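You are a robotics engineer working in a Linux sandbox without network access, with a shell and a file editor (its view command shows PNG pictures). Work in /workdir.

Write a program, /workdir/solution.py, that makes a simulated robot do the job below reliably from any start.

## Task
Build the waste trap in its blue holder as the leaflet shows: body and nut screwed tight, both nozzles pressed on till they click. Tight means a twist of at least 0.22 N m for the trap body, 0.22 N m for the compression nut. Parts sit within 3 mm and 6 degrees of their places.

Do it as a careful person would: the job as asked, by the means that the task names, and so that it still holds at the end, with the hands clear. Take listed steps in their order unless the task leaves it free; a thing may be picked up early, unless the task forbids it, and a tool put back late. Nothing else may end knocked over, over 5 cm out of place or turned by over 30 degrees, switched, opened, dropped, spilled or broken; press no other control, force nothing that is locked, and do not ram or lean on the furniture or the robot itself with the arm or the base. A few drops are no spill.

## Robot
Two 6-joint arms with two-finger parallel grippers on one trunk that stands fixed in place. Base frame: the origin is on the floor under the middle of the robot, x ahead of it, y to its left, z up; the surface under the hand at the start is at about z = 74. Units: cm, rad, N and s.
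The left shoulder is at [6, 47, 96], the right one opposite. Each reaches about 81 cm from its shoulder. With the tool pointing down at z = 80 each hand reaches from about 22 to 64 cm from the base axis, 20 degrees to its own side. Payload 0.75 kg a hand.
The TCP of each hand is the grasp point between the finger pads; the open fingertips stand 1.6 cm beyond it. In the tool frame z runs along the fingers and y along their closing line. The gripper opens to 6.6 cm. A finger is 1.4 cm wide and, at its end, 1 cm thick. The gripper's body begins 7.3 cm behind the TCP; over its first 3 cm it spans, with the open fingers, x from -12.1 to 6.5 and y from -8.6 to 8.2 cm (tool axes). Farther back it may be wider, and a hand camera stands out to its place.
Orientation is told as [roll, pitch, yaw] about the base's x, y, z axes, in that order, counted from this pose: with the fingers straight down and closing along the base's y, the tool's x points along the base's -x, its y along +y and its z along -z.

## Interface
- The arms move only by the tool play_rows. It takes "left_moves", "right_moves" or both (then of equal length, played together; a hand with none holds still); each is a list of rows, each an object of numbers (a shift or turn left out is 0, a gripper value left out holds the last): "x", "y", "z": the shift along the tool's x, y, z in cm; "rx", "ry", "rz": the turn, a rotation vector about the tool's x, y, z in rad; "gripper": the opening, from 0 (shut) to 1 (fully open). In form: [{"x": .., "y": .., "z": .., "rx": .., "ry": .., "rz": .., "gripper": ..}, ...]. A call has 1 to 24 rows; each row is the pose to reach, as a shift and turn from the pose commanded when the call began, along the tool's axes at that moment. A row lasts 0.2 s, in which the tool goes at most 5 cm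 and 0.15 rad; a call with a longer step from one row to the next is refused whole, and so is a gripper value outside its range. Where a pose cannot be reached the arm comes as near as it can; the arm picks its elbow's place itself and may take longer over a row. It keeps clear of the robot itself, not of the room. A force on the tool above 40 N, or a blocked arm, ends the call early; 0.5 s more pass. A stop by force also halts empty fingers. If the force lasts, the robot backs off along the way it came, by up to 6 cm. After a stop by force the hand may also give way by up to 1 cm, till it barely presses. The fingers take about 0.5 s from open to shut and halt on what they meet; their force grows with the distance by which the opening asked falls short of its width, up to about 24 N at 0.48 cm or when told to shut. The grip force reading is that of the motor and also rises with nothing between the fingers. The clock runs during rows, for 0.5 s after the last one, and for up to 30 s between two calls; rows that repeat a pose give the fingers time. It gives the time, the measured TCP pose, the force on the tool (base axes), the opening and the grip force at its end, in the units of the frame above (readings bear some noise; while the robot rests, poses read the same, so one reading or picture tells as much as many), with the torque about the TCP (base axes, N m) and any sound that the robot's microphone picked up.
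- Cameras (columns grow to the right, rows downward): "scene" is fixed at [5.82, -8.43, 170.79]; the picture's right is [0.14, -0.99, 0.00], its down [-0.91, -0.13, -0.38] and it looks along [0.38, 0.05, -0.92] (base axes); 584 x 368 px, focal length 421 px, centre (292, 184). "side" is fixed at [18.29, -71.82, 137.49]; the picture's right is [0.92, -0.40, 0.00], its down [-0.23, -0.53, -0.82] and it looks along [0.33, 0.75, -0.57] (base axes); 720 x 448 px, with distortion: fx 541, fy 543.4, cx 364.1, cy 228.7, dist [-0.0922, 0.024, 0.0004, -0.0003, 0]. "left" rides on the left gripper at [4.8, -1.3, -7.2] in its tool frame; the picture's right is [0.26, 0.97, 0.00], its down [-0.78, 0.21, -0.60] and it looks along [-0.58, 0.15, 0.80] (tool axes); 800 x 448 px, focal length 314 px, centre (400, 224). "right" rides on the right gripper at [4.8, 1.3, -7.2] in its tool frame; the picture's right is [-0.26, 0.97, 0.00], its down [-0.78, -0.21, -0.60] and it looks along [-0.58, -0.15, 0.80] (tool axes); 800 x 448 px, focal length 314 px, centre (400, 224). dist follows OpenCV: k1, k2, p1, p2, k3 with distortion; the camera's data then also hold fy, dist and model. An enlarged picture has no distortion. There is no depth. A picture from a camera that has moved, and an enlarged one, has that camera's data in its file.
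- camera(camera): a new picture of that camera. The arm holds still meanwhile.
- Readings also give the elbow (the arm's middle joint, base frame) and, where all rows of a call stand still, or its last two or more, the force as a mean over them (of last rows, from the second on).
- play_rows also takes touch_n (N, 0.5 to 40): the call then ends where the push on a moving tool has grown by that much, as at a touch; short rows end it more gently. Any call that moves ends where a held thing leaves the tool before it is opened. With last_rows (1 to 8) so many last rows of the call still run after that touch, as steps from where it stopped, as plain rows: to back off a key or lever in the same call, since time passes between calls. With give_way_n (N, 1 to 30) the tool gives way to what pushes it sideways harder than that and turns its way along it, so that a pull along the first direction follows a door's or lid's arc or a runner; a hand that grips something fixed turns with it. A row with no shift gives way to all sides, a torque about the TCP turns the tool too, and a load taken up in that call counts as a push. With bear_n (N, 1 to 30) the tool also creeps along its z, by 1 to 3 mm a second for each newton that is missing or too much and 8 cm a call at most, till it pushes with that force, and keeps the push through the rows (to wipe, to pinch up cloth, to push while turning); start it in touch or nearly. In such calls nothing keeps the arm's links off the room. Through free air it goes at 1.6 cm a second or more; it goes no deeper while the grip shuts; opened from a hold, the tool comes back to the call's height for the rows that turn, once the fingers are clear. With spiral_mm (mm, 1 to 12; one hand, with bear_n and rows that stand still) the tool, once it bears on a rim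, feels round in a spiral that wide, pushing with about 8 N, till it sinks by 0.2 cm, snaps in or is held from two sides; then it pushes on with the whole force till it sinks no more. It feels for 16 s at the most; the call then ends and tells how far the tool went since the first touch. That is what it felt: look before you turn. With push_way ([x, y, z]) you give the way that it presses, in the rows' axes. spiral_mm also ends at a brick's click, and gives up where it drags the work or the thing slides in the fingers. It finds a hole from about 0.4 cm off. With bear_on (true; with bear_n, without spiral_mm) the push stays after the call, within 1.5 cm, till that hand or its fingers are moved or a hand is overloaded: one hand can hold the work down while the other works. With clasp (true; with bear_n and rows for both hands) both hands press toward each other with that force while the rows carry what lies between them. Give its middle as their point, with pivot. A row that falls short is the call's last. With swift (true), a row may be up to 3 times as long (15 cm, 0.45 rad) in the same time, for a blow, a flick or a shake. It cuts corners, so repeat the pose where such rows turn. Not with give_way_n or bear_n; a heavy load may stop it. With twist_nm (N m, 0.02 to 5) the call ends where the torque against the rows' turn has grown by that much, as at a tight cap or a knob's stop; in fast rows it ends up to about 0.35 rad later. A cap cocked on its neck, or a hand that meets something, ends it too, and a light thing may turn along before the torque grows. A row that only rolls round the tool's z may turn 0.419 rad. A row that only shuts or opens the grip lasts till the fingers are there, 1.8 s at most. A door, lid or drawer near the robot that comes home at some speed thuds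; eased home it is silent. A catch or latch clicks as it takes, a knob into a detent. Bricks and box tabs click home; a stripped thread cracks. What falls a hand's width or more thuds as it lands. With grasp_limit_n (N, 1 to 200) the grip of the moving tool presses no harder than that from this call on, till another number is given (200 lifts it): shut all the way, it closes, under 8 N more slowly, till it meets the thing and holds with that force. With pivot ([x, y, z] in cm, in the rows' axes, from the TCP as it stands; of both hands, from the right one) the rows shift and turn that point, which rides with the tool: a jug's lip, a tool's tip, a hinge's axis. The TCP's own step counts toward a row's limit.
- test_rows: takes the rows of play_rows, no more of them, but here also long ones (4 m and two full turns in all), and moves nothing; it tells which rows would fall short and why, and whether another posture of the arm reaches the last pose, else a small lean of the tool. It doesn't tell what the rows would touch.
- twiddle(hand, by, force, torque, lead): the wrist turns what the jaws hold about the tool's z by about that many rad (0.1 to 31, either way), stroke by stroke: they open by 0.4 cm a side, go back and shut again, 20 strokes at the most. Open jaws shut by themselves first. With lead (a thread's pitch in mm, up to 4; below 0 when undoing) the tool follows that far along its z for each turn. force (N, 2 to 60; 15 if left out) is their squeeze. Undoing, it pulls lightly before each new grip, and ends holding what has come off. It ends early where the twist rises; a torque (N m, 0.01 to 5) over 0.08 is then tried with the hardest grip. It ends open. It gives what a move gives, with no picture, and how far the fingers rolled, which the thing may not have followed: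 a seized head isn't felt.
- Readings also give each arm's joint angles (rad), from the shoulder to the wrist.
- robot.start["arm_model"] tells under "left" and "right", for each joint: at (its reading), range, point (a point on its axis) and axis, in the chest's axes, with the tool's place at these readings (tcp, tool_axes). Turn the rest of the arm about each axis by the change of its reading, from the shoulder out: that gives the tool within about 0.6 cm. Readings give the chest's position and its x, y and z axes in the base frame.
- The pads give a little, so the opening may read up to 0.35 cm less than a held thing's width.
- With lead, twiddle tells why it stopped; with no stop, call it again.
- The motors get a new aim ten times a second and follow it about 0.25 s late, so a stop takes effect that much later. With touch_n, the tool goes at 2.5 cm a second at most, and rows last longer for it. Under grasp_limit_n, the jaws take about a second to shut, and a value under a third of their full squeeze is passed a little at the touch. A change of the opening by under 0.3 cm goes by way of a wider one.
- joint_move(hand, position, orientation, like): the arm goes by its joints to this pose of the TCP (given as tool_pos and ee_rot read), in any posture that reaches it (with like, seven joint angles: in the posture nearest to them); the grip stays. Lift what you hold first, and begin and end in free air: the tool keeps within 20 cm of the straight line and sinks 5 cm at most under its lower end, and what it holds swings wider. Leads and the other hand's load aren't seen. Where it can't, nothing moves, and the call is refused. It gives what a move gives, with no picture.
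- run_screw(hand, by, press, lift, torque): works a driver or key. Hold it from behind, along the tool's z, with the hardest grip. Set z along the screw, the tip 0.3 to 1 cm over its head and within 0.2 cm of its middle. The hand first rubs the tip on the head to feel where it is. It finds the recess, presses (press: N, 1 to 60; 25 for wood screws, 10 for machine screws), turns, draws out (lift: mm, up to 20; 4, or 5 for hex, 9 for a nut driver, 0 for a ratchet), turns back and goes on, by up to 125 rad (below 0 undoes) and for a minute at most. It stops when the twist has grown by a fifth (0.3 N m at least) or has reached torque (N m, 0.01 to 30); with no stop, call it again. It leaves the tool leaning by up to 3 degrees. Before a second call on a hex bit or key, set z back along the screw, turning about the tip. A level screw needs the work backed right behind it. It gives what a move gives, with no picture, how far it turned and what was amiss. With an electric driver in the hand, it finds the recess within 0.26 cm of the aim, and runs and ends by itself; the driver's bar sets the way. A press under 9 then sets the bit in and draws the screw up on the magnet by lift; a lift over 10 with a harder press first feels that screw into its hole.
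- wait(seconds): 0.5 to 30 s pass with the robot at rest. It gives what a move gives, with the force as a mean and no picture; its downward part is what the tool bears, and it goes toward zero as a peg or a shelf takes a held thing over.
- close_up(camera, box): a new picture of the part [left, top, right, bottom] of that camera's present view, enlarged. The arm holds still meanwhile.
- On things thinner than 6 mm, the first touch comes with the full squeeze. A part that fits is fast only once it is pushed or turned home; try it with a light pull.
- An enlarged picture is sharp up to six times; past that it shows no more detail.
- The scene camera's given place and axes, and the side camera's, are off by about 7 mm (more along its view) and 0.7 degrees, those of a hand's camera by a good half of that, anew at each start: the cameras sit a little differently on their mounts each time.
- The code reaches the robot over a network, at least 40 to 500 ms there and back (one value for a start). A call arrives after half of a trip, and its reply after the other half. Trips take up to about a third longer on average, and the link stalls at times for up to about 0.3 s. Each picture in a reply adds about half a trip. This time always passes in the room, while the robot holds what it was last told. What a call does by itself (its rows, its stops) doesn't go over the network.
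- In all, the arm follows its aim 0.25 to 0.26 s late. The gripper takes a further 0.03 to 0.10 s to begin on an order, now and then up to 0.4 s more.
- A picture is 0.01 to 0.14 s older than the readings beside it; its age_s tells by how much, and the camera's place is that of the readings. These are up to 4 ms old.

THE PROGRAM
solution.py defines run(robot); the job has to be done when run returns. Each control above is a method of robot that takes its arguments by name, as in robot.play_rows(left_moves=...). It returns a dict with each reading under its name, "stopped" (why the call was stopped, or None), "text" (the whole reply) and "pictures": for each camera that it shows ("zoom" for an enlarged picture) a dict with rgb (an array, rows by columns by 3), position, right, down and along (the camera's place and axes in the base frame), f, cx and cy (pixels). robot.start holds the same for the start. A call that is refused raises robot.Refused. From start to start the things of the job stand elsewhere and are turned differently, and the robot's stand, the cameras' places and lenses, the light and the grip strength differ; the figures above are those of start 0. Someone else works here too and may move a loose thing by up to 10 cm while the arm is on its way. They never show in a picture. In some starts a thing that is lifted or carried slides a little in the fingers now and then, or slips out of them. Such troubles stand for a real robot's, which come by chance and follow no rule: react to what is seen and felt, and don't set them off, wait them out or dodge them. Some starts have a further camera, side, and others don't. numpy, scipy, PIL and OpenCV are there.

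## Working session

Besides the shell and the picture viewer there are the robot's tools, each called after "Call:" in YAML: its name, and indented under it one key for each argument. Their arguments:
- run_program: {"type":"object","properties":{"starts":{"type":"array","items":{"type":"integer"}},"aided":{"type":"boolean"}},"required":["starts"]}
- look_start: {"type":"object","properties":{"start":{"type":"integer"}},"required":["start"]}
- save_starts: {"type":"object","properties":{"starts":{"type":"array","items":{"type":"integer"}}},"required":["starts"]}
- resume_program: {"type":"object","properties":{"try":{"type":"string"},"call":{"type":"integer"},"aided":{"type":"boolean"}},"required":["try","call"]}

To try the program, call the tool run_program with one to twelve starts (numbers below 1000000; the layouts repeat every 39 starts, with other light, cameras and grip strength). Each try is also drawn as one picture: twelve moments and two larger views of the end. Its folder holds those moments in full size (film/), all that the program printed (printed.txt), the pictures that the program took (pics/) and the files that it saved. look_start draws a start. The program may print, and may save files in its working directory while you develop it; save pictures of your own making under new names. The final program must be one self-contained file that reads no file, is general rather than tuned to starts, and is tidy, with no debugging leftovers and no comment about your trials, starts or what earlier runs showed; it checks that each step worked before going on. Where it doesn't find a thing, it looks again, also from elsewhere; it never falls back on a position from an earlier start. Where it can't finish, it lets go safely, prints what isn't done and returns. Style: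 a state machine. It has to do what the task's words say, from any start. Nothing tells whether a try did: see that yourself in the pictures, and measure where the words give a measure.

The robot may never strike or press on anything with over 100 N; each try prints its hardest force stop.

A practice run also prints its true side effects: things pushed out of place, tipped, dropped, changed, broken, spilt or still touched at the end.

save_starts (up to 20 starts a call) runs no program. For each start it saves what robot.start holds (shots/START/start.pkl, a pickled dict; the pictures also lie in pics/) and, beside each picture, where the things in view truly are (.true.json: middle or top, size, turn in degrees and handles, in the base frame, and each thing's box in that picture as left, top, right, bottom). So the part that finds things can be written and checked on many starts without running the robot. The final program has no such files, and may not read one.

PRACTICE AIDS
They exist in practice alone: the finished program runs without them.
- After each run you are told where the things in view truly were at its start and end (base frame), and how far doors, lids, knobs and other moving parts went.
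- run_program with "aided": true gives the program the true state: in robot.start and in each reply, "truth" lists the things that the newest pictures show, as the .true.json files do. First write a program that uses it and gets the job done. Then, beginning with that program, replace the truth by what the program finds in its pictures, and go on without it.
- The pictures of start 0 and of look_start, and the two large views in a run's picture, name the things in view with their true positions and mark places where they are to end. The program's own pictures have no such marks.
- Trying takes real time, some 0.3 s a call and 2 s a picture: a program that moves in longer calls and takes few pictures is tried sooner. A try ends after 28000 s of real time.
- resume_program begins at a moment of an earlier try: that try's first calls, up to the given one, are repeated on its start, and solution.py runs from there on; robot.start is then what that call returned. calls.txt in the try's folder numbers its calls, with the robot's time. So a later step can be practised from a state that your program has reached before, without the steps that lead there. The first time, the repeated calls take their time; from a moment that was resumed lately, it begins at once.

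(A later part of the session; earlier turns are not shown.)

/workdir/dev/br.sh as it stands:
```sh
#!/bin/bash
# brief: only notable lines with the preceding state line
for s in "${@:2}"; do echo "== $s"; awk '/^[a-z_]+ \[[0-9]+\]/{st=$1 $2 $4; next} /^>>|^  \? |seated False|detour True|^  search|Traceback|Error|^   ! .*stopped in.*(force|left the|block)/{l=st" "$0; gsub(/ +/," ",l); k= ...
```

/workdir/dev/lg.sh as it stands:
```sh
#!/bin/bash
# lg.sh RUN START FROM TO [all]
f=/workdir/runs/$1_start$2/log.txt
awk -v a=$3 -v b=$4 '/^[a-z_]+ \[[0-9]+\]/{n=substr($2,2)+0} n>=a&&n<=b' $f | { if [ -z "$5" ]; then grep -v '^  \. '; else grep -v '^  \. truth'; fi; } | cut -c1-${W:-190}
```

```bash
cd /workdir/dev; cat p1_solid.py p2_fit.py p6_linkage.py; cat plantest.py
```

```text
# ---------------------------------------------------------------- shapes

(NOTHING, MAT, SLATE, SAGE, WHITE, GREY, YELLOW, RED, GREEN, BLUE, BLACK, STEEL) = range(12)


class Lathe:
    """A piece turned about its z axis. The profile runs outward along the foot, up, and in again."""

    def __init__(self, profile, paint, at=None):
        self.paint, self.at = paint, np.eye(4) if at is None else at
        profile = np.array(profile, float)
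        self.a, self.b = profile, np.roll(profile, -1, axis=0)
        run = self.b - self.a
        self.normal = unit(np.stack([run[:, 1], -run[:, 0]], axis=1))
        self.real = np.maximum(self.a[:, 0], self.b[:, 0]) > 1e-6
        ring = [[np.cos(t), np.sin(t)] for t in np.arange(12) * np.pi / 6]
        line = np.vstack([np.linspace(a, b, int(np.linalg.norm(b - a) / 2.5) + 2)[:-1] for a, b in zip(self.a, self.b)])
        self.corners = carry(self.at, [[r * c, r * s, z] for r, z in line for c, s in ring])

    def cast(self, eye, rays):
        """Distance to the first hit of each ray, and the surface normal there."""
        o, d = carry(inverse(self.at), eye), rays @ self.at[:3, :3]
        a, b, n = self.a[self.real], self.b[self.real], self.normal[self.real]
        flat = np.abs(n[:, 0]) < 1e-6
        slope = -n[:, 1] / np.where(flat, 1, n[:, 0])
        r0, dr = a[:, 0] + slope * (o[2] - a[:, 1]), slope * d[:, 2:]
        dd, od = (d[:, :2] ** 2).sum(axis=1, keepdims=True), (d[:, :2] @ o[:2])[:, None]
        A, B, C = dd - dr * dr, od - r0 * dr, o[:2] @ o[:2] - r0 * r0
        with np.errstate(all="ignore"):
            t = (-B - np.sign(n[:, 0]) * np.sqrt(B * B - A * C)) / A
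            t = np.where(flat, (a[:, 1] - o[2]) / d[:, 2:], t)
            r, z = np.sqrt(o[:2] @ o[:2] + 2 * od * t + dd * t * t), o[2] + t * d[:, 2:]
            run = b - a
            share = ((r - a[:, 0]) * run[:, 0] + (z - a[:, 1]) * run[:, 1]) / (run ** 2).sum(axis=1)
            on = np.abs((r - a[:, 0]) * n[:, 0] + (z - a[:, 1]) * n[:, 1]) < 1e-3
            t = np.where(on & (share >= 0) & (share <= 1) & (t > 0), t, np.inf)
        k = t.argmin(axis=1)
        t = t[np.arange(len(k)), k]
        out = unit((o + np.where(np.isfinite(t), t, 0)[:, None] * d)[:, :2])
        return t, np.column_stack([out * n[k, :1], n[k, 1]]) @ self.at[:3, :3].T

    def distance(self, points):
        """How far points are from the piece, with its hollows filled."""
        local, outer = carry(inverse(self.at), points), self.normal[:, 0] > 0.05
        a, b = self.a[outer], self.b[outer]
        beside = np.hypot(local[:, :1], local[:, 1:2]) - np.maximum(a[:, 0], b[:, 0])
        beyond = np.maximum(a[:, 1] - local[:, 2:], local[:, 2:] - b[:, 1])
        inside = np.minimum(np.maximum(beside, beyond), 0)
        return (np.hypot(np.maximum(beside, 0), np.maximum(beyond, 0)) + inside).min(axis=1)

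    def edges(self, eye, gap):
        """Points and tangents along the creases and outlines that may show from eye."""
        o = carry(inverse(self.at), eye)
        far, bearing = np.hypot(o[0], o[1]) + 1e-9, np.arctan2(o[1], o[0])
        points, tangents = [], []
        for i, ((r, z), n, before) in enumerate(zip(self.a, self.normal, np.roll(self.normal, 1, axis=0))):
            if r > 1e-6:
                count = int(np.clip(2 * np.pi * r / gap, 10, 72))
                t = (np.arange(count) + 0.5) * 2 * np.pi / count
                outward = far * np.cos(t) - r
                front, front_before = (m[0] * outward + m[1] * (o[2] - z) > 0 for m in (n, before))
                t = bearing + t[(front | front_before) if n @ before < 0.6 else (front != front_before)]
                points.append(np.column_stack([r * np.cos(t), r * np.sin(t), np.full(len(t), z)]))
                tangents.append(np.column_stack([-np.sin(t), np.cos(t), 0 * t]))
            run = self.b[i] - self.a[i]
            count = int(min(np.hypot(*run) / gap + 0.5, 24))
            if n[0] > 0.05 and count and abs(c := (r - n[1] * (o[2] - z) / n[0]) / far) < 1:
                rz = self.a[i] + np.outer((np.arange(count) + 0.5) / count, run)
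                for t in (bearing + np.arccos(c), bearing - np.arccos(c)):
                    spin = np.array([[np.cos(t), np.sin(t), 0], [0, 0, 1]])
                    points.append(rz @ spin)
                    tangents.append(np.tile(unit(run @ spin), (count, 1)))
        return carry(self.at, np.vstack(points)), np.vstack(tangents) @ self.at[:3, :3].T


class Block:
    """A convex piece with flat faces. With lines, only these pairs of corners count as its edges."""

    def __init__(self, corners, paint, lines=None):
        self.paint, self.corners = paint, np.array(corners, float)
        hull = ConvexHull(self.corners)
        planes = hull.equations
        self.planes = planes[np.unique(planes.round(5) + 0.0, axis=0, return_index=True)[1]]
        if lines is None:
            lines = sorted({tuple(sorted(set(hull.simplices[i]) & set(hull.simplices[j])))
                            for i, near in enumerate(hull.neighbors) for j in near
                            if planes[i, :3] @ planes[j, :3] < 0.995})
        self.lines = [self.corners[list(ends)] for ends in lines]

    def cast(self, eye, rays):
        toward, height = rays @ self.planes[:, :3].T, self.planes[:, :3] @ eye + self.planes[:, 3]
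        with np.errstate(all="ignore"):
            t = -height / toward
        enter = np.where(toward < 0, t, -np.inf)
        first, last = enter.max(axis=1), np.where(toward >= 0, t, np.inf).min(axis=1)
        return np.where((first <= last) & (first > 0), first, np.inf), self.planes[enter.argmax(axis=1), :3]

    def distance(self, points):
        return (points @ self.planes[:, :3].T + self.planes[:, 3]).max(axis=1)

    def edges(self, eye, gap):
        points, tangents = [np.zeros((0, 3))], [np.zeros((0, 3))]
        for a, b in self.lines:
            count = int(min(np.linalg.norm(b - a) / gap + 0.4, 40))
            points.append(a + np.outer((np.arange(count) + 0.5) / max(count, 1), b - a))
            tangents.append(np.tile(unit(b - a), (count, 1)))
        return np.vstack(points), np.vstack(tangents)


def prism(outline, low, high, paint, lines=None):
    return Block([[x, y, z] for z in (low, high) for x, y in outline], paint, lines)


def box(x0, x1, y0, y1, low, high, paint, lines=None):
    return prism([(x0, y0), (x1, y0), (x1, y1), (x0, y1)], low, high, paint, lines)


def hexagon(radius):
    return [(radius * np.cos(t), radius * np.sin(t)) for t in np.arange(6) * np.pi / 3]


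class Solid:
    """A rigid thing made of pieces."""

    def __init__(self, *pieces):
        self.pieces = pieces
        self.corners = np.vstack([piece.corners for piece in pieces])
        self.balls = []
        for piece in pieces:
            middle = (piece.corners.min(axis=0) + piece.corners.max(axis=0)) / 2
            self.balls.append((middle, 1.05 * np.linalg.norm(piece.corners - middle, axis=1).max()))
        self.middle = (self.corners.min(axis=0) + self.corners.max(axis=0)) / 2
        self.radius = np.linalg.norm(self.corners - self.middle, axis=1).max()

    def edges(self, eye, gap):
        points, tangents = zip(*(piece.edges(eye, gap) for piece in self.pieces))
        return np.vstack(points), np.vstack(tangents)


def cast(placed, eye, rays):
    """What unit rays from eye meet among (solid, pose) pairs: distance, normal, paint and index."""
    n = len(rays)
    depth, normal, paint, index = np.full(n, np.inf), np.zeros((n, 3)), np.zeros(n, int), np.full(n, -1)
    for k, (solid, T) in enumerate(placed):
        o, d = carry(inverse(T), eye), rays @ T[:3, :3]
        for piece, (middle, radius) in zip(solid.pieces, solid.balls):
            to = middle - o
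            outside = to @ to - radius ** 2
            near = np.flatnonzero(d @ to > (np.sqrt(outside) if outside > 0 else -np.inf))
            if len(near):
                t, facing = piece.cast(o, d[near])
                first = t < depth[near]
                near = near[first]
                depth[near], normal[near] = t[first], facing[first] @ T[:3, :3].T
                paint[near], index[near] = piece.paint, k
    return depth, normal, paint, index


# ---------------------------------------------------------------- fitting shapes to pictures

class Frame:
    """A pose on a parent frame, or in the base frame. With a solid, it is a thing in the room.

    Its spread tells how far a fit may move it from its mean. With no spread it is fixed."""

    def __init__(self, local, parent=None, solid=None):
        self.local, self.parent, self.solid, self.fitted_spread = local, parent, solid, None
        self.believe(None)

    @property
    def T(self):
        return self.parent.T @ self.local if self.parent else self.local

    def chain(self):
        return self.parent.chain() + [self] if self.parent else [self]

    def hang(self, parent):
        """Makes the frame ride on another one from now on, where it is."""
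        self.local, self.parent = inverse(parent.T) @ self.T if parent else self.T, parent
        self.believe(None)

    def believe(self, spread):
        """Takes six standard deviations in the frame's own axes, or their covariance."""
        self.mean = self.local
        self.spread = np.diag(np.square(spread)) if np.ndim(spread) == 1 else spread

    def drift(self):
        return twist(inverse(self.mean) @ self.local)


# For each paint: the range of its log brightness, its two tints, and how far these scatter.
PAINTS = {
    MAT: (4.2, 4.8, 0.103, -0.006, 0.015),
    SLATE: (3.7, 4.7, -0.083, -0.003, 0.02),
    SAGE: (4.4, 5.1, 0.005, 0.028, 0.01),
    WHITE: (4.75, 5.6, 0.038, 0.002, 0.014),
    GREY: (4.1, 4.95, 0.007, -0.002, 0.013),
    YELLOW: (4.3, 5.2, 0.36, 0.073, 0.045),
    RED: (3.8, 4.8, 0.36, -0.14, 0.05),
    GREEN: (3.7, 4.7, -0.083, 0.225, 0.05),
    BLUE: (3.4, 4.8, -0.31, -0.05, 0.06),
    BLACK: (2.0, 4.0, 0.03, 0.003, 0.025),
    STEEL: (4.7, 5.7, 0.01, 0.0, 0.03),
}
MAT_COLOUR = np.array([112.0, 94.0, 80.0])
USUAL_LIGHT = {MAT: 4.62, SLATE: 4.35, SAGE: 4.9, WHITE: 5.08}


def shades(rgb):
    """Log brightness and two tints of colours."""
    r, g, b = np.moveaxis(rgb, -1, 0)
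    total = r + g + b + 24
    return np.stack([np.log(total / 3), (r - b) / total, (g - (r + b) / 2) / total], axis=-1)


def likeness(shade, paint):
    """From 0 to 1: how well shades suit a paint."""
    low, high, a, b, scatter = PAINTS[paint]
    off = ((np.maximum(low - shade[..., 0], 0) + np.maximum(shade[..., 0] - high, 0)) / 0.15) ** 2
    off = off + ((shade[..., 1] - a) ** 2 + 2 * (shade[..., 2] - b) ** 2) / scatter ** 2
    return 1 / (1 + (off / 5) ** 2)


class View:
    """A picture and the frame of its camera. The gains undo that camera's brightness and colour cast."""

    def __init__(self, picture, camera, gains=(1, 1, 1)):
        self.camera, self.f = camera, picture["f"]
        self.centre = np.array([picture["cx"], picture["cy"]]) - 0.5
        self.rgb = cv2.GaussianBlur(picture["rgb"] * np.float32(gains), (0, 0), 0.6)
        self.size = np.array(self.rgb.shape[1::-1])
        self.shade, self.maps = shades(self.rgb), {}

    def expose(self, room):
        """Brings the picture to the brightness that the paints of the known things usually have."""
        pixels = np.mgrid[8:self.size[0]:20, 8:self.size[1]:20].reshape(2, -1).T
        paint = cast([(thing.solid, thing.T) for thing in room], self.camera.T[:3, 3], self.rays(pixels))[2]
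        light = lookup(self.shade, pixels)[:, 0]
        lack = np.concatenate([np.zeros(9)] + [usual - light[paint == known] for known, usual in USUAL_LIGHT.items()])
        self.rgb = self.rgb * np.float32(np.exp(np.clip(np.median(lack), -0.5, 0.5)))
        self.shade, self.maps = shades(self.rgb), {}

    def map(self, paint, blur=0):
        """Where the picture has that paint."""
        if (paint, blur) not in self.maps:
            self.maps[paint, blur] = (cv2.GaussianBlur(self.map(paint), (0, 0), blur) if blur
                                      else likeness(self.shade, paint).astype(np.float32))
        return self.maps[paint, blur]

    def project(self, points):
        local = carry(inverse(self.camera.T), points)
        return self.centre + self.f * local[..., :2] / np.maximum(local[..., 2:], 1e-3)

    def rays(self, pixels):
        local = np.column_stack([(pixels - self.centre) / self.f, np.ones(len(pixels))])
        return unit(local) @ self.camera.T[:3, :3].T

    def holds(self, pixels, margin=3):
        return ((pixels > margin) & (pixels < self.size - 1 - margin)).all(axis=-1)


def camera_pose(picture):
    axes = np.column_stack([picture[k] for k in ("right", "down", "along")])
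    return pose(picture["position"], Rotation.from_matrix(axes).as_matrix())


def lookup(image, pixels):
    """The image's values at any array of pixels, with the channels last."""
    count = pixels.size // 2
    flat = np.zeros((count // 256 + 1, 256, 2), np.float32)
    flat.reshape(-1, 2)[:count] = pixels.reshape(-1, 2)
    found = cv2.remap(image, flat, None, cv2.INTER_LINEAR, borderMode=cv2.BORDER_REPLICATE)
    found = found.reshape(flat.size // 2, -1)
    return found[:count].reshape(*pixels.shape[:-1], found.shape[1])


class Outline:
    """Points on the edges of one thing that a view should show, and where it does show them."""

    def __init__(self, view, thing, room, spacing=7.0):
        self.view, self.thing = view, thing
        T, eye = thing.T, view.camera.T[:3, 3]
        self.eye = carry(inverse(T), eye)
        self.gap = spacing * np.linalg.norm(self.eye - thing.solid.middle) / view.f
        points, tangents = thing.solid.edges(self.eye, self.gap)
        pixels = view.project(carry(T, points))
        self.kept = np.flatnonzero(view.holds(pixels))
        self.points, self.pixels = points[self.kept], pixels[self.kept]
        if not len(self.kept):
            return
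        along = unit(view.project(carry(T, self.points + 0.01 * tangents[self.kept])) - self.pixels)
        self.across = np.column_stack([-along[:, 1], along[:, 0]])
        sides = np.vstack([self.pixels + s * self.across for s in (0, -1.0, 1.0)])
        depth, normal, paint, index = (a.reshape(3, len(along), *a.shape[1:]) for a in
                                       cast([(t.solid, t.T) for t in room], eye, view.rays(sides)))
        own = np.linalg.norm(carry(T, self.points) - eye, axis=1)
        depth = np.minimum(depth, 1e4)
        mine = index[1:] == room.index(thing)
        shows = (depth[0] > own - 0.15) & mine.any(axis=0) & (mine | (depth[1:] > own - 0.3)).all(axis=0)
        step = ((paint[1] != paint[2]) | (np.abs(depth[1] - depth[2]) > 0.4 + 6 * own / view.f)
                | ((normal[1] * normal[2]).sum(axis=1) < 0.6))
        good = shows & step
        self.kept, self.points, self.pixels = self.kept[good], self.points[good], self.pixels[good]
        flip = (~mine[0] | (mine[1] & (depth[2] < depth[1])))[good, None]
        self.across = np.where(flip, -self.across[good], self.across[good])
        self.inside, self.outside = np.where(flip, paint[:0:-1, good].T, paint[1:, good].T).T

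    def __len__(self):
        return len(self.kept)

    def search(self, reach):
        """Finds the likeliest edges within reach pixels across each point."""
        steps = np.arange(-reach - 3, reach + 3.01, 0.5)
        line = self.pixels[:, None] + steps[:, None] * self.across[:, None]
        along = self.across[:, None, ::-1] * [1, -1]
        colour = sum(lookup(self.view.rgb, line + s * along) for s in (-1.2, 0, 1.2)) / 3
        change = colour[:, 2:] - colour[:, :-2]
        grey = change.mean(axis=2, keepdims=True)
        strength = np.sqrt(grey[..., 0] ** 2 + 3 * ((change - grey) ** 2).sum(axis=2))
        left, middle, right = strength[:, 4:-6], strength[:, 5:-5], strength[:, 6:-4]
        peak = (middle > left) & (middle >= right)
        offset = steps[6:-6] + 0.25 * (left - right) / np.minimum(left - 2 * middle + right, -1e-6) * peak
        score = peak * middle ** 2 / (middle ** 2 + 4.0 ** 2) * (middle / strength.max(axis=1, keepdims=True).clip(1e-3)) ** 0.5
        shade = shades(colour)
        for paint in set(self.inside):
            rows = self.inside == paint
            inner, outer = (likeness(shade[rows, k:k - 12], paint) for k in (1, 11))
            apart = (self.outside[rows] != paint)[:, None]
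            score[rows] *= (0.05 + 0.95 * inner) * np.where(apart, 1 - 0.7 * outer, 0.05 + 0.65 * outer)
        score *= self.view.holds(line[:, 6:-6], 1)
        best = np.argsort(-score, axis=1)[:, :4]
        self.offsets, self.scores = np.take_along_axis(offset, best, 1), np.take_along_axis(score, best, 1)

    def misfit(self, tolerance):
        """Each point's distance from its best edge, and the weight that it deserves."""
        moved = ((self.view.project(carry(self.thing.T, self.points)) - self.pixels) * self.across).sum(axis=1)
        miss = moved[:, None] - self.offsets
        weight = self.scores / (1 + (miss / tolerance) ** 2) ** 2
        best = np.arange(len(miss)), weight.argmax(axis=1)
        return miss[best], weight[best]

    def local(self):
        return carry(inverse(self.view.camera.T) @ self.thing.T, self.points)

    def pull(self):
        """How each point's pixel moves across its edge as the point moves before the camera."""
        local = self.local()
        slant = (self.across * local[:, :2]).sum(axis=1) / local[:, 2]
        return np.column_stack([self.across, -slant]) * (self.view.f / local[:, 2:])

    def motions(self):
        """For each loose frame, how its six freedoms move each point before the camera."""
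        local, found = self.local(), {}
        for end, sign in ((self.thing, 1), (self.view.camera, -1)):
            for frame in loose_frames([end]):
                T = inverse(self.view.camera.T) @ frame.T
                axes = np.broadcast_to(T[:3, :3].T, (len(local), 3, 3))
                motion = np.concatenate([axes, np.cross(axes, (local - T[:3, 3])[:, None])], axis=1)
                found[frame] = found.get(frame, 0) + sign * motion
        return found

    def slopes(self):
        pull = self.pull()
        return {frame: np.einsum("nij,nj->ni", motion, pull) for frame, motion in self.motions().items()}


def loose_frames(ends):
    return list(dict.fromkeys(frame for end in ends for frame in end.chain() if frame.spread is not None))


def adjust(outlines, frames, tolerance, noise=1.5):
    """One Gauss-Newton step of the frames toward the edges found and toward their beliefs."""
    place = {frame: slice(6 * i, 6 * i + 6) for i, frame in enumerate(frames)}
    H, g = np.zeros((6 * len(frames),) * 2), np.zeros(6 * len(frames))
    for frame, at in place.items():
        H[at, at] = np.linalg.inv(frame.spread)
        g[at] = H[at, at] @ frame.drift()
    for outline in outlines:
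        miss, weight = outline.misfit(tolerance)
        weight = weight / max(noise, tolerance) ** 2
        slopes = {frame: slope for frame, slope in outline.slopes().items() if frame in place}
        for frame, slope in slopes.items():
            g[place[frame]] += slope.T @ (weight * miss)
            for other, other_slope in slopes.items():
                H[place[frame], place[other]] += slope.T @ (weight[:, None] * other_slope)
    covariance = np.linalg.inv(H)
    for frame, at in place.items():
        frame.local, frame.fitted_spread = frame.local @ untwist(-covariance[at] @ g), covariance[at, at]


def fit(views, things, room, reaches=(10, 5, 3), frames=None):
    """Moves the loose frames until the things' edges lie on those in the views."""
    if frames is None:
        frames = loose_frames([view.camera for view in views] + list(things))
    for reach in reaches:
        outlines = [o for view in views for thing in things if len(o := Outline(view, thing, room))]
        for outline in outlines:
            outline.search(reach)
        for share in (0.7, 0.5, 0.35, 0.25):
            adjust(outlines, frames, max(share * reach, 0.8))


def align(view, things, room, frame, seed=0, blurs=(12, 8, 5, 3, 2), tries=400):
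    """Searches one frame's whole spread for the pose that puts the things' outlines on their paints."""
    dice, centre, scatter = np.random.default_rng(seed), np.zeros(6), frame.spread
    for blur in blurs:
        steps = dice.multivariate_normal(centre, scatter, tries, method="eigh")
        steps[0], score = centre, np.zeros(tries)
        for thing in things:
            outline = Outline(view, thing, room, 9.0)
            if not len(outline) or not (rim := outline.inside != outline.outside).any():
                continue
            local = outline.local()[rim] + np.einsum("ki,nij->knj", steps, outline.motions()[frame][rim])
            pixels = view.centre + view.f * local[..., :2] / np.maximum(local[..., 2:], 0.5)
            for paint in set(outline.inside[rim]):
                rows = outline.inside[rim] == paint
                aside, image = (1 + 0.7 * blur) * outline.across[rim][rows], view.map(paint, blur)
                step = lookup(image, pixels[:, rows] - aside) - lookup(image, pixels[:, rows] + aside)
                score += step.sum(axis=(1, 2)) / np.sqrt(rim.sum() + 10)
        drift = frame.drift() + steps
        best = steps[np.argsort(0.02 * (drift @ np.linalg.inv(frame.spread) * drift).sum(axis=1) - score)[:tries // 16]]
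        frame.local = frame.local @ untwist(best[:5].mean(axis=0))
        scatter = 1.5 * np.cov(best.T) + 0.1 * scatter


# ---------------------------------------------------------------- arm geometry

UPPER_ARM, FOREARM, WRIST = np.array([5.955, 0.0, 30.0]), 30.0, 19.97
DOWN = np.diag([-1.0, 1.0, -1.0])


def hand_axes(yaw, pitch=0.0):
    """Tool axes with the fingers down, then swung toward the heading yaw by pitch."""
    return rot_z(yaw) @ rot_y(-pitch) @ DOWN


class Linkage:
    """The six joints of one arm."""

    def __init__(self, model, chest):
        self.shoulder = np.array(model["point"][1]) + chest
        self.sense = -np.sign(model["axis"][0][2])
        self.limits = np.delete(np.array(model["range"]), 2, axis=0)

    def chain(self, q):
        """Elbow, wrist and tool pose at joint angles q."""
        R = rot_z(-self.sense * q[0]) @ rot_y(q[1])
        elbow = self.shoulder + R @ UPPER_ARM
        R = R @ rot_y(q[2] - np.pi / 2)
        wrist = elbow + FOREARM * R[:, 0]
        R = R @ rot_x(-self.sense * q[3]) @ rot_y(q[4]) @ rot_x(-self.sense * q[5])
        return elbow, wrist, pose(wrist + WRIST * R[:, 0], R @ rot_y(np.pi / 2))

    def tool(self, q):
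        return self.chain(q)[2]

    def solve(self, T):
        """Joint angles for a tool pose, elbow up and wrist bent down, or None beyond reach."""
        w = T[:3, 3] - WRIST * T[:3, 2] - self.shoulder
        upper, span = np.linalg.norm(UPPER_ARM), np.linalg.norm(w)
        if not 12 < span < upper + FOREARM - 0.01:
            return None
        bearing, r = np.arctan2(w[1], w[0]), np.hypot(w[0], w[1])
        tip = np.arctan2(r, w[2]) - np.arccos((upper ** 2 + span ** 2 - FOREARM ** 2) / (2 * upper * span))
        slope = np.arctan2(upper * np.cos(tip) - w[2], r - upper * np.sin(tip))
        q1 = tip - np.arctan2(UPPER_ARM[0], UPPER_ARM[2])
        W = (rot_z(bearing) @ rot_y(slope)).T @ T[:3, :3] @ rot_y(-np.pi / 2)
        rolls = np.arctan2(W[1, 0], -W[2, 0]), np.arctan2(W[0, 1], W[0, 2])
        return np.array([-self.sense * bearing, q1, slope + np.pi / 2 - q1, -self.sense * rolls[0],
                         np.arccos(np.clip(W[0, 0], -1, 1)), -self.sense * rolls[1]])

    def allows(self, q, margin=0.0):
        """Whether q keeps off the joints' stops, a stretched elbow and a straight wrist."""
        inside = (q > self.limits[:, 0] + 0.03 + margin) & (q < self.limits[:, 1] - 0.03 - margin)
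        return inside.all() and q[2] > 0.36 + margin and q[4] > 0.15 + margin

    def bearing(self, p):
        return np.arctan2(p[1] - self.shoulder[1], p[0] - self.shoulder[0])


import sys,json,glob,pickle,time,os
src=open('/workdir/dev/lib.py').read(); hook=open('/workdir/dev/devhook.py').read()
hook=hook[:hook.index("@wrapped(Room,'look')")]+hook[hook.index('class Saver'):hook.index('def save(')]
exec(src+hook); del print
np.set_printoptions(precision=1,suppress=True,linewidth=200)
def load(s,run='023'):
    job=Loader(open(sorted(glob.glob(f'/workdir/runs/{run}_start{s}/ck_*choose.pkl'))[0],'rb')).load()
    new=Job.__new__(Job); r=type('R',(),{})(); r.start=pickle.load(open(f'/workdir/shots/{s%39}/start.pkl','rb')); new.__init__(r)
    for a,b in zip(new.arms,job.arms): a.faults=b.faults; a.q=a.home; a.tool.local=a.true(a.q)
    new.room.holder=job.room.holder; new.room.things=job.room.things
    for t in new.room.things: t.__dict__={**Thing(t.name,t.local).__dict__,**t.__dict__}
    for t in new.room.things:
        if t.name=='valve' and lean(t.T)>2.5: t.local=resting('valve',t.middle,np.eye(3))
        if t.name=='pipe' and t.T[2,3]>76 and lean(t.T)<.2: t.local=shifted(t.T,UP*(74.78-t.T[2,3]))
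    return new
def through(job,only=None):
    out=''
    while job.steps:
        job.study=lambda *b:None; t0=time.time()
        if only and job.step.name not in only: job.part=job.room.loose(job.step.name)[0]; job.way=Transfer(0,goal=job.place(job.step.seat,np.pi/2))
        else:
          try: job.plan()
          except Trouble as e: out+=f' !!{job.step.name} NO PLAN'; job.part=job.room.loose(job.step.name)[0]; job.way=Transfer(0,goal=job.place(job.step.seat,np.pi/2))
          else:
            w=job.way; out+=f" {w.thing.name[:3]}{('>' if lean(w.goal)<.6 else '~') if w.detour else ''}{w.arm.side[0]}{np.degrees(w.hold.pitch):.0f}"+(f'({w.score:.1f})' if w.score<-1 else '')+(f'[{time.time()-t0:.0f}s]' if time.time()-t0>6 else '')
        p=job.part
        if job.way.detour: p.local=settled(p.name,job.way.goal); job.detours+=1; continue
        p.local=job.place(job.step.seat,-np.pi/2 if p.name=='body' else heading(job.way.goal)); p.hang(job.base); p.built=True; job.steps.pop(0); job.detours=0
    return out
if not hasattr(Job,'plan'): Job.plan=Job.choose
if __name__=='__main__':
    for s in map(int,sys.argv[1:]): print(s,through(load(s),os.environ.get('ONLY')),flush=True)
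```

```bash
cd /workdir; ls runs | tail -15; bash dev/br.sh 024 78 79 80 83
```

```text
023_start54
023_start59
023_start62
024_start101
024_start78
024_start79
024_start80
024_start81
024_start83
024_start85
024_start86
024_start87
024_start88
024_start90
024_start93
== 78
survey[0]bottom search pipe: [ 49.77 -18.75 76.31] lean 86
survey[0]bottom search valve: [ 39.41 -14.15 74.78] lean 90
insert[56]catcher ? pin catcher 0.23
check[72]catcher >> Setback: the catcher isn't home yet
check[72]catcher seated False catcher [-0.08 0.02 2.41] lean 0.4 yaw -15 (seat 2.1)
insert[85]catcher ? pin catcher 0.32 -> 0.38 moved [-0.06 -0.05 -0.11] lean 0->2
choose[297]pipe plan right score -2.22 pitch -95 detour True from [ 49.59 -18.81 75.88] lean 86 pipe to [ 52.67 -15.36 76.08] lean 90 cpu 8.9
set_down[307]pipe ? pin pipe 0.59 -> 0.68 moved [ 0.01 0.01 -0.09] lean 87->86
choose[370]valve plan right score -3.03 pitch 6 detour True from [ 36.59 -16.44 76.21] lean 0 nozzle to [ 51.01 -27.78 74. ] lean 0 cpu 33.3
fetch[391]valve >> Setback: there is no clear way
finish[475]valve >> Not done: valve, nozzle, nozzle, washer
== 79
fetch[171]cone ? pin cone 0.23 -> 0.66 moved [-0.48 0.06 -0.14] lean 2->21
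check[400]nozzle ? pin nozzle 0.06 -> 0.36 moved [-0.58 0.16 -0.56] lean 0->4
check[400]nozzle >> Setback: the nozzle isn't home yet
check[400]nozzle seated False nozzle [0.22 0.57 8.08] lean 3.6 yaw 46 (seat 8.55)
fetch[401]nozzle ? pin nozzle 0.20 -> 0.35 moved [0. 0.05 0.01] lean 3->13
fetch[401]nozzle ? pin nozzle 0.37 -> 0.47 moved [-0.05 -0.01 0.54] lean 12->9
fetch[458]washer >> Setback: there is no clear way
fetch[467]washer ? pin washer 0.57 -> 0.65 moved [0.04 0.03 0. ] lean 1->3
hover[476]washer >> Setback: there is no clear way
finish[631]washer >> Not done: washer
== 80
choose[107]body plan right score -0.00 pitch 0 detour True from [ 47.98 -16.42 79.74] lean 0 pipe to [ 44.29 -27.22 74. ] lean 0 cpu 6.4
hover[365]valve >> Setback: there is no clear way
hover[414]nozzle ? pin nozzle 0.25 -> 0.34 moved [ 0.17 0.21 -0.6 ] lean 2->21
check[438]nozzle ? pin nozzle 0.27 -> 0.41 moved [ 0.08 -0.03 0.88] lean 0->3
check[438]nozzle >> Setback: the nozzle isn't home yet
check[438]nozzle seated False nozzle [0.01 0.12 9.67] lean 3.4 yaw 32 (seat 8.55)
fetch[439]nozzle ? pin nozzle 0.24 -> 0.29 moved [ 0.08 0.1 -0.03] lean 3->5
fetch[439]nozzle ? pin nozzle 0.27
insert[447]nozzle ? pin nozzle 0.19
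check[463]nozzle ? pin nozzle 0.26
check[463]nozzle >> Setback: the nozzle isn't home yet
check[463]nozzle seated False nozzle [ 0.03 -0.06 9.32] lean 0.9 yaw 37 (seat 8.55)
fetch[464]nozzle ? pin nozzle 0.24 -> 0.48 moved [-0.1 -0.08 0.15] lean 2->10
fetch[482]nozzle ? pin nozzle 0.00
search[488]nozzle >> Setback: there is no clear way
search[491]nozzle search nozzle: [44.23 7.91 76.2 ] lean 0
fetch[500]nozzle ? pin nozzle 0.26
check[534]nozzle ? pin nozzle 0.10 -> 0.41 moved [0.63 0.01 0.06] lean 0->1
fetch[535]pipe ? pin pipe 0.44 -> 0.51 moved [0.01 0.74 0.08] lean 2->5
check[552]pipe ? pin pipe 0.23 -> 0.56 moved [0.02 0.02 0.03] lean 1->1
finish[727]washer >> Not done: washer
== 83
fetch[68]seal ? pin seal 0.78 -> 0.85 moved [-0. 0.01 0.01] lean 3->4
choose[176]cone plan right score -1.56 pitch 6 detour True from [ 52.58 -13.75 80.57] lean 0 pipe to [ 37.35 -22.84 74. ] lean 0 cpu 7.9
hover[231]nut >> Setback: there is no clear way
hover[328]pipe >> Setback: a place is out of reach
finish[503]pipe >> Not done: pipe, valve, valve, nozzle, nozzle, washer
```

```bash
cd /workdir; bash dev/br.sh 024 85 86 87 88 90 93 101
```

```text
== 85
fetch[96]body ? pin body 0.36 -> 0.44 moved [ 0.01 -0.02 0. ] lean 0->1
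choose[281]pipe plan right score -1.74 pitch 29 detour True from [57.77 -5.67 79.67] lean 0 pipe to [41.12 -4.36 74. ] lean 0 cpu 3.3
fetch[341]valve ? pin valve 0.28
fetch[371]valve ? pin valve 0.01
search[375]valve search valve: [44.22 -6.93 75.4 ] lean 0
hover[421]nozzle >> Setback: there is no clear way
fetch[433]nozzle ? pin nozzle 0.28
fetch[459]nozzle ? pin nozzle 0.26
check[503]nozzle ? pin nozzle 0.14 -> 0.20 moved [ 0.29 0.21 -0.17] lean 1->7
check[503]nozzle >> Setback: the nozzle isn't home yet
check[503]nozzle seated False nozzle [ 0.24 -0.25 9.45] lean 5.8 yaw 107 (seat 8.55)
fetch[504]nozzle ? pin nozzle 0.13 -> 0.28 moved [ 0.09 -0.05 -0.05] lean 8->24
fetch[508]nozzle ? pin nozzle 0.16 -> 0.21 moved [ 0.07 -0.31 0.1 ] lean 22->41
fetch[511]nozzle ? pin nozzle 0.28
fetch[511]nozzle ? pin nozzle 0.27
fetch[511]nozzle ? pin nozzle 0.30 -> 0.36 moved [ 0.06 0.1 -0.59] lean 36->10
hover[525]nozzle >> Setback: a place is out of reach
set_down[526]nozzle ? pin nozzle 0.22
fetch[538]nozzle ? pin nozzle 0.27
check[574]nozzle ? pin nozzle 0.08 -> 0.14 moved [-0.23 0.17 -1.86] lean 0->3
check[574]nozzle >> Setback: the nozzle isn't at its place
search[578]nozzle search nozzle: [50.48 3.08 75.62] lean 87
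choose[586]nozzle >> Setback: there is no way to grip the nozzle
finish[644]nozzle >> Not done: nozzle, washer
== 86
fetch[168]cone ? pin cone 0.32 -> 0.59 moved [ 0.01 -0.14 0.02] lean 4->1
hover[391]valve >> Setback: there is no clear way
fetch[429]valve ? pin valve 0.18 -> 0.48 moved [ 0.13 -0.26 0.18] lean 2->3
hover[441]valve >> Setback: a place is out of reach
check[512]nozzle ? pin nozzle 0.22 -> 0.43 moved [ 0.22 -0.1 0.1 ] lean 0->2
check[541]nozzle ? pin nozzle 0.29 -> 0.45 moved [0.13 0.03 0.27] lean 0->2
check[541]nozzle >> Setback: the nozzle isn't home yet
check[541]nozzle seated False nozzle [ 0.02 -0.14 8.8 ] lean 1.8 yaw 34 (seat 8.55)
finish[581] >> The trap is built.
== 87
fetch[68]seal ? pin seal 0.78 -> 0.84 moved [0. 0.01 0. ] lean 3->4
fetch[378]nozzle ? pin nozzle 0.30
fetch[409]nozzle ? pin nozzle 0.26
fetch[444]washer ? pin washer 0.16 -> 0.64 moved [ 0.47 0.03 -0.25] lean 1->24
choose[449]washer >> Setback: there is no way to grip the washer
search[461]washer search leaflet: [76.52 5.95 87.1 ] lean 0
choose[467]washer >> Setback: there is no way to grip the washer
finish[533]washer >> Not done: washer
== 88
fetch[192]nut ? pin nut 0.47 -> 0.57 moved [ 0. -0.29 -0.13] lean 1->7
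fetch[192]nut ? pin nut 0.29 -> 0.35 moved [ 0.03 -0.25 0.09] lean 6->12
fetch[192]nut ? pin nut 0.17 -> 0.31 moved [ 0.08 0.69 -0.02] lean 12->1
fetch[306]valve ? pin valve 0.50 -> 0.56 moved [ 0.09 -0.12 -0.1 ] lean 2->2
hover[352]valve >> Setback: there is no clear way
release[380]valve ! [383] stopped in row 3 (left hand): the held thing left the tool | 
release[380]valve >> Setback: the left hand was stopped on its way
fetch[394]valve >> Setback: the fingers haven't got the valve as they should
search[407]valve search valve: None
fetch[415]valve >> Setback: the fingers haven't got the valve as they should
fetch[433]valve ? pin valve 0.21
insert[468]nozzle ? pin nozzle 0.17 -> 0.29 moved [-0.09 -0.14 -0.27] lean 1->8
check[590]nozzle ? pin nozzle 0.15
check[590]nozzle >> Setback: the nozzle isn't at its place
search[594]nozzle search nozzle: None
check[687]nozzle ? pin nozzle 0.04 -> 0.40 moved [-0.66 -0.02 0.28] lean 0->6
check[687]nozzle >> Setback: the nozzle isn't home yet
check[687]nozzle seated False nozzle [-0.01 0.66 8.88] lean 5.8 yaw -75 (seat 8.55)
check[703]nozzle ? pin nozzle 0.30 -> 0.44 moved [0.05 0.01 0.18] lean 1->3
search[704]nozzle search nozzle: [34.14 1.66 75.58] lean 103
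choose[712]nozzle plan right score -2.22 pitch -123 detour True from [34.14 1.66 75.58] lean 103 nozzle to [ 32.43 -15.93 75.62] lean 90 cpu 54.3
fetch[712]nozzle >> Setback: the fingers don't get round the nozzle
choose[736]nozzle plan left score -2.22 pitch 135 detour True from [34.09 1.64 75.46] lean 102 nozzle to [ 32.43 -15.93 75.62] lean 90 cpu 53.0
fetch[736]nozzle ? pin nozzle 0.22
set_down[745]nozzle >> Setback: there is no clear way
set_down[746]nozzle ? pin nozzle 0.19
set_down[746]nozzle ? pin nozzle 0.18 -> 0.25 moved [ 0.02 -0.27 0.01] lean 92->102
choose[757]nozzle plan right score -2.16 pitch -100 detour True from [ 32.13 -18.6 75.18] lean 102 nozzle to [ 42.43 -15.98 75.62] lean 90 cpu 8.6
set_down[769]nozzle ? pin nozzle 0.17 -> 0.51 moved [-0.1 -0.74 0.35] lean 92->103
choose[780]nozzle plan right score -2.16 pitch -100 detour True from [ 42.14 -19.04 75.34] lean 103 nozzle to [ 42.43 -15.98 75.62] lean 90 cpu 9.1
set_down[790]nozzle ? pin nozzle 0.17 -> 0.58 moved [-0.01 -0.77 0.19] lean 92->103
choose[799]nozzle plan right score -2.16 pitch -100 detour True from [ 42.3 -18.9 75.34] lean 103 nozzle to [ 42.43 -15.98 75.62] lean 90 cpu 6.9
set_down[808]nozzle ? pin nozzle 0.17 -> 0.58 moved [-0. -0.76 0.22] lean 92->103
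choose[817]nozzle plan right score -2.16 pitch -100 detour True from [ 42.32 -18.86 75.34] lean 103 nozzle to [ 42.43 -15.98 75.62] lean 90 cpu 7.0
set_down[825]nozzle ? pin nozzle 0.17 -> 0.61 moved [ 0. -0.76 0.21] lean 92->104
choose[834]nozzle >> Setback: there is no way to grip the nozzle
finish[914]nozzle >> Not done: nozzle, washer
== 90
fetch[179]cone ? pin cone 0.23 -> 0.64 moved [-0.29 -0.02 -0.3 ] lean 2->18
fetch[410]nozzle ? pin nozzle 0.33 -> 0.44 moved [-0.01 -0.15 0.02] lean 2->7
hover[423]nozzle >> Setback: there is no clear way
check[474]nozzle ? pin nozzle 0.24 -> 0.48 moved [0.33 0.21 0.05] lean 0->2
fetch[475]pipe ? pin pipe 0.35 -> 0.63 moved [ 0.06 0.23 -0.02] lean 1->0
check[492]pipe ? pin pipe 0.36 -> 0.65 moved [ 0.05 -0.09 -0.13] lean 1->0
finish[524] >> The trap is built.
== 93
survey[0]bottom search pipe: [ 43.13 -14.68 76.38] lean 86
fetch[16]bottom ? pin bottom 0.30 -> 0.40 moved [-0. 0.07 -0.01] lean 2->0
choose[281]pipe plan right score -2.43 pitch -97 detour True from [ 41.98 -14.47 75.87] lean 87 pipe to [ 38.61 -15.96 76.08] lean 90 cpu 17.4
fetch[281]pipe ? pin pipe 0.49 -> 0.59 moved [ 0. -0. 0.01] lean 87->87
check[420]nozzle ? pin nozzle 0.19 -> 0.39 moved [-0.2 -0.02 0.06] lean 1->6
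check[454]nozzle ? pin nozzle 0.30 -> 0.43 moved [0.17 0.09 0.03] lean 0->2
fetch[455]pipe ? pin pipe 0.55 -> 0.65 moved [ 0.13 -0.16 -0.03] lean 1->0
fetch[455]pipe ? pin pipe 0.55 -> 0.63 moved [ 0.11 -0.15 -0.02] lean 1->0
check[468]pipe ? pin pipe 0.55 -> 0.64 moved [ 0.07 -0.1 -0.02] lean 1->0
fetch[469]washer >> Setback: the fingers don't get round the washer
finish[525] >> The trap is built.
== 101
survey[0]bottom search pipe: [59.75 -2.6 78.66] lean 55
choose[272]pipe plan right score -2.26 pitch 100 detour True from [60.99 -2.98 78.57] lean 55 pipe to [37.82 -5.69 77.08] lean 90 cpu 16.3
fetch[272]pipe ? pin pipe 0.30
set_down[286]pipe ? pin pipe 0.27
set_down[286]pipe ? pin pipe 0.09 -> 0.25 moved [-0.14 -0.23 -0.96] lean 91->90
choose[300]pipe plan right score -2.80 pitch -95 detour True from [32.56 -8.14 76.21] lean 90 pipe to [32.02 -4.73 76.09] lean 90 cpu 143.0
choose[321]pipe plan left score -2.42 pitch 100 detour True from [ 32.91 -10.05 76.07] lean 87 pipe to [42.83 25.11 76.08] lean 90 cpu 66.1
set_down[334]pipe ? pin pipe 0.12 -> 0.43 moved [-0.41 -0.32 -0.14] lean 90->88
check[490]nozzle ? pin nozzle 0.19 -> 0.48 moved [0.43 0.21 0.2 ] lean 1->2
finish[658]washer >> Not done: washer
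```

```bash
cd /workdir; bash dev/lg.sh 024 79 440 560 | head -70
```

```text
check [443] t=1082 nozzle
  seated True nozzle [ 0.01 -0.01  8.62] lean 1.1 yaw 19 (seat 8.55)
choose [444] t=1082 pipe
  plan left score -0.13 pitch 6 detour False from [35.98  1.27 89.51] lean 0 pipe to [35.96  1.24 83.71] lean 0 cpu 1.3
fetch [444] t=1082 pipe
insert [452] t=1108 pipe
release [453] t=1112 pipe
check [457] t=1118 pipe
  seated True pipe [0.02 0.04 4.04] lean 0.3 yaw 89 (seat 4.0)
choose [458] t=1118 washer
  plan left score -0.64 pitch 6 detour False from [41.94 15.19 74.6 ] lean 0 washer to [36.04  1.27 94.81] lean 0 cpu 2.0
fetch [458] t=1118 washer
>> Setback: there is no clear way
recover [458] t=1118 washer
search [461] t=1132 washer
choose [467] t=1137 washer
  plan left score -0.64 pitch 6 detour False from [41.94 15.19 74.6 ] lean 0 washer to [36.04  1.27 94.81] lean 0 cpu 1.9
fetch [467] t=1137 washer
  ? pin washer 0.57 -> 0.65 moved [0.04 0.03 0.  ] lean 1->3
hover [476] t=1160 washer
>> Setback: there is no clear way
recover [476] t=1160 washer
set_down [477] t=1164 washer
choose [489] t=1184 washer
  plan left score -0.63 pitch 6 detour False from [33.04 19.25 74.61] lean 1 washer to [36.06  1.28 94.81] lean 0 cpu 1.2
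fetch [489] t=1184 washer
hover [497] t=1200 washer
insert [507] t=1224 washer
hover [515] t=1247 washer
insert [522] t=1260 washer
hover [530] t=1284 washer
insert [535] t=1295 washer
hover [543] t=1319 washer
insert [551] t=1334 washer
hover [559] t=1358 washer
```

```bash
cd /workdir; bash dev/lg.sh 024 79 489 516 all | head -70; bash dev/lg.sh 024 80 553 600 all | head -60
```

```text
choose [489] t=1184 washer
  plan left score -0.63 pitch 6 detour False from [33.04 19.25 74.61] lean 1 washer to [36.06  1.28 94.81] lean 0 cpu 1.2
fetch [489] t=1184 washer
  . look 491 l [-0.01  0.   -0.01] [ 0.  0. -0.] 
  . pin washer 0.72
  . look 493 l [-0.01  0.02  0.  ] [-0. -0.  0.] 
  . pin washer 0.73
  . grip 3.84 of 3.98 [-0.05 -0.08  0.01]
  . look 497 l [ 0.  0. -0.] [ 0.  0. -0.] 
  . pin washer 0.67
hover [497] t=1200 washer
  . look 501 l [ 0.   -0.01  0.  ] [0. 0. 0.] 
  . pin washer 0.70
  . look 503 l [-0.01  0.   -0.01] [ 0. -0. -0.] 
  . pin washer 0.70
  . after [ 0.02  0.01 12.25] lean 0.3 yaw -0 F [-5.  7. -4.] op 3.84
insert [507] t=1224 washer
  . touch [-0.14 -0.06 11.26] lean 0.5 yaw -0 F [ 10. -13.   2.] op 3.84
  . touch [-0.14 -0.   11.24] lean 0.9 yaw -1 F [ 11. -16.   7.] op 3.84
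  . touch [-0.26 -0.02 11.25] lean 1.0 yaw -1 F [-7.  9.  5.] op 3.84
  . touch [-0.31 -0.09 11.28] lean 1.0 yaw -1 F [ 5. -7. 11.] op 3.84
  . touch [-0.34 -0.12 11.26] lean 1.0 yaw -1 F [ 6. -8. 11.] op 3.84
  . touch [-0.42 -0.13 11.28] lean 1.0 yaw -1 F [  7. -11.  12.] op 3.84
  . look 514 l [ 0.02 -0.   -0.  ] [ 0. -0. -0.] 
  . pin washer 0.67
  . after [-0.32 -0.25 13.28] lean 1.0 yaw -1 F [  9. -12.   4.] op 3.84
hover [515] t=1247 washer
  . look 517 l [-0.01 -0.02 -0.  ] [-0. -0. -0.] 
  . pin washer 0.70
  . look 519 l [-0.02  0.01 -0.01] [-0. -0. -0.] 
  . pin washer 0.70
  . after [-0.02  0.01 12.06] lean 0.0 yaw -0 F [  9. -14.   4.] op 3.84
choose [553] t=1272 washer
  plan right score -0.62 pitch 6 detour False from [ 35.96 -22.33  74.59] lean 0 washer to [41.38 -9.32 94.81] lean 1 cpu 1.5
fetch [553] t=1272 washer
  . look 557 r [ 0.08 -0.06  0.01] [ 0.  0. -0.] 
  . pin washer 0.72
  . look 559 r [-0.04  0.    0.01] [-0.   0.   0.1] 
  . pin washer 0.68
  . grip 3.88 of 3.98 [-0.02  0.11 -0.05]
  . look 563 r [ 0.06 -0.01 -0.  ] [ 0.  -0.  -0.1] washer[ 0.   -0.03  0.13] [ 0.3 -0.  -0. ]
  . pin washer 0.63
hover [563] t=1296 washer
  . look 567 r [-0.01  0.   -0.03] [ 0.  0. -0.] 
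  . pin washer 0.65
  . look 569 r [-0.01  0.    0.01] [-0.1 -0.  -0. ] 
  . pin washer 0.64
  . after [ 0.01 -0.03 12.18] lean 0.1 yaw 30 F [-1. -1.  1.] op 3.88
insert [573] t=1320 washer
  . touch [-0.13  0.1  11.38] lean 0.5 yaw 30 F [-3. -3.  8.] op 3.88
  . touch [-0.21  0.19 11.35] lean 1.1 yaw 29 F [ 6.  6. 16.] op 3.88
  . touch [-0.15  0.12 11.35] lean 0.9 yaw 29 F [ 3.  3. 13.] op 3.88
  . touch [-0.39  0.18 11.38] lean 1.2 yaw 29 F [-10. -10.   6.] op 3.9
  . touch [-0.22  0.29 11.36] lean 1.3 yaw 29 F [ -9. -10.   4.] op 3.91
  . touch [-0.27  0.19 11.34] lean 0.8 yaw 29 F [-11. -10.   4.] op 3.91
  . look 580 r [ 0.03 -0.03 -0.01] [-0.1 -0.1  0. ] 
  . pin washer 0.63
  . after [-0.07  0.26 12.81] lean 1.1 yaw 30 F [ 3.  3. -1.] op 3.91
hover [581] t=1342 washer
  . look 583 r [-0.03  0.02  0.02] [0.1 0.  0. ] 
  . pin washer 0.63
  . look 585 r [-0.    0.01  0.  ] [-0.  0. -0.] 
  . pin washer 0.63
  . after [ 0.02 -0.07 11.95] lean 0.7 yaw 30 F [-10. -10.  -4.] op 3.91
insert [589] t=1354 washer
  . touch [-0.23  0.03 11.38] lean 0.6 yaw 29 F [ 7.  8. 11.] op 3.91
  . touch [-0.23  0.15 11.35] lean 1.0 yaw 29 F [ 7.  8. 13.] op 3.91
  . touch [-0.04  0.17 11.33] lean 1.0 yaw 29 F [ 9. 10. 11.] op 3.91
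  . touch [-0.15  0.24 11.36] lean 1.2 yaw 29 F [2. 2. 7.] op 3.9
  . touch [-0.23  0.21 11.38] lean 1.2 yaw 29 F [-4. -4.  6.] op 3.9
  . touch [-0.22  0.34 11.35] lean 1.1 yaw 29 F [-10.  -9.   4.] op 3.9
  . look 596 r [ 0.02  0.01 -0.03] [-0. -0.  0.] 
  . pin washer 0.62
  . after [-0.14  0.29 13.39] lean 0.9 yaw 29 F [-9. -9. -5.] op 3.9
hover [597] t=1377 washer
  . look 599 r [-0.01 -0.03  0.02] [ 0.   0.1 -0. ] 
  . pin washer 0.64
  . look 601 r [-0.    0.02 -0.  ] [-0. -0. -0.] 
  . pin washer 0.64
  . after [ 0.05  0.   11.95] lean 0.2 yaw 30 F [3. 5. 1.] op 3.9
```

```bash
cd /workdir; for s in 81 86 90 93 101; do echo == $s; awk '/^fetch .*washer/{on=1} on' runs/024_start$s/log.txt | grep -E 'grip|touch|seated|after|Setback|plan' | head -14 | cut -c1-150; done
```

```text
== 81
  . grip 3.86 of 3.98 [0.01 0.1  0.09]
  . after [-0.02  0.03 12.08] lean 0.1 yaw -45 F [ 2.  4. -0.] op 3.86
  . touch [ 0.02 -0.   11.04] lean 0.3 yaw -45 F [-4. -6.  1.] op 3.86
  . after [ 0.02 -0.   11.04] lean 0.3 yaw -45 F [-4. -6.  1.] op 3.86
  seated True washer [ 0.04 -0.01 10.79] lean 0.2 yaw -45 (seat 10.77)
== 86
  . grip 3.88 of 3.98 [ 0.   -0.07  0.07]
  . after [-0.05 -0.01 12.1 ] lean 0.2 yaw -30 F [-2. -2. -3.] op 3.86
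  . touch [ 0.14  0.03 11.56] lean 0.3 yaw -30 F [16. 19.  5.] op 3.86
  . touch [ 0.08 -0.06 11.17] lean 0.2 yaw -30 F [-3. -3.  1.] op 3.86
  . after [ 0.08 -0.06 11.17] lean 0.2 yaw -30 F [-3. -3.  1.] op 3.86
  seated True washer [-0.03 -0.1  10.75] lean 0.5 yaw -28 (seat 10.77)
== 90
  . grip 3.87 of 3.98 [ 0.08 -0.07 -0.04]
  . after [-0.03  0.03 12.26] lean 0.5 yaw 60 F [ 0.  2. -2.] op 3.87
  . touch [ 0.01  0.11 11.42] lean 0.4 yaw 60 F [-7. -8. -2.] op 3.87
  . touch [-0.03 -0.04 11.2 ] lean 0.4 yaw 60 F [-4. -4. -1.] op 3.87
  . touch [-0.13 -0.12 11.35] lean 0.6 yaw 60 F [-6. -7. -1.] op 3.87
  . touch [-0.07  0.05 10.97] lean 0.2 yaw 60 F [ -9. -10.   0.] op 3.87
  . after [-0.07  0.05 10.97] lean 0.2 yaw 60 F [ -9. -10.   0.] op 3.87
  seated True washer [-0.06 -0.05 10.79] lean 0.2 yaw 59 (seat 10.77)
== 93
>> Setback: the fingers don't get round the washer
  plan left score -1.37 pitch 40 detour False from [44.71  5.95 74.63] lean 1 washer to [36.43  1.13 94.76] lean 0 cpu 1.5
  plan left score -1.37 pitch 35 detour False from [44.72  6.01 74.63] lean 0 washer to [36.42  1.13 94.76] lean 0 cpu 7.3
  . grip 3.85 of 3.98 [-0.02 -0.06 -0.11]
  . after [ 0.02  0.03 12.28] lean 0.4 yaw 76 F [ 3. -4. -2.] op 3.85
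  . touch [-0.07 -0.06 11.43] lean 0.4 yaw 75 F [-3.  6.  4.] op 3.85
  . touch [-0.22 -0.07 11.39] lean 0.7 yaw 75 F [ 2. -4.  7.] op 3.85
  . touch [-0.18 -0.09 11.42] lean 1.1 yaw 75 F [  7. -10.   3.] op 3.85
  . touch [-0.14 -0.1  11.42] lean 0.8 yaw 75 F [ 6. -9.  1.] op 3.85
  . touch [-0.24 -0.19 11.42] lean 0.9 yaw 75 F [ 6. -9.  2.] op 3.85
  . touch [-0.29 -0.15 11.41] lean 0.8 yaw 75 F [  6. -11.   4.] op 3.85
  . after [-0.01 -0.07 11.08] lean 0.2 yaw 75 F [  6. -11.   4.] op 3.85
  seated True washer [-0.01  0.05 10.87] lean 0.2 yaw 74 (seat 10.77)
== 101
  . grip 3.86 of 3.98 [-0.01 -0.01 -0.09]
  . after [-0.04  0.01 12.3 ] lean 0.2 yaw -31 F [ 3. -3.  1.] op 3.86
  . touch [-0.15 -0.09 11.28] lean 0.7 yaw -31 F [ 3. -3.  8.] op 3.86
  . touch [-0.26 -0.18 11.28] lean 1.2 yaw -31 F [ 1. -2. 12.] op 3.86
  . touch [-0.27 -0.22 11.28] lean 1.3 yaw -31 F [ 5. -5. 14.] op 3.86
  . touch [-0.39 -0.23 11.33] lean 1.3 yaw -31 F [-2.  2.  5.] op 3.86
  . touch [-0.36 -0.24 11.34] lean 1.1 yaw -31 F [ 1. -2.  8.] op 3.86
  . touch [-0.28 -0.13 11.32] lean 0.8 yaw -31 F [ 6. -7. 10.] op 3.86
  . after [-0.   -0.2  13.39] lean 1.2 yaw -31 F [-0.  0. -2.] op 3.86
  . after [-0.02 -0.05 12.15] lean 0.1 yaw -31 F [-2.  2. -2.] op 3.86
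  . touch [-0.19  0.01 11.24] lean 0.4 yaw -31 F [ 4. -4.  7.] op 3.86
  . touch [-0.24 -0.17 11.23] lean 1.1 yaw -31 F [ 4. -5. 13.] op 3.86
  . touch [-0.31 -0.18 11.22] lean 1.0 yaw -31 F [ 5. -5. 12.] op 3.86
  . touch [-0.35 -0.22 11.25] lean 1.0 yaw -31 F [-2.  3.  5.] op 3.86
```

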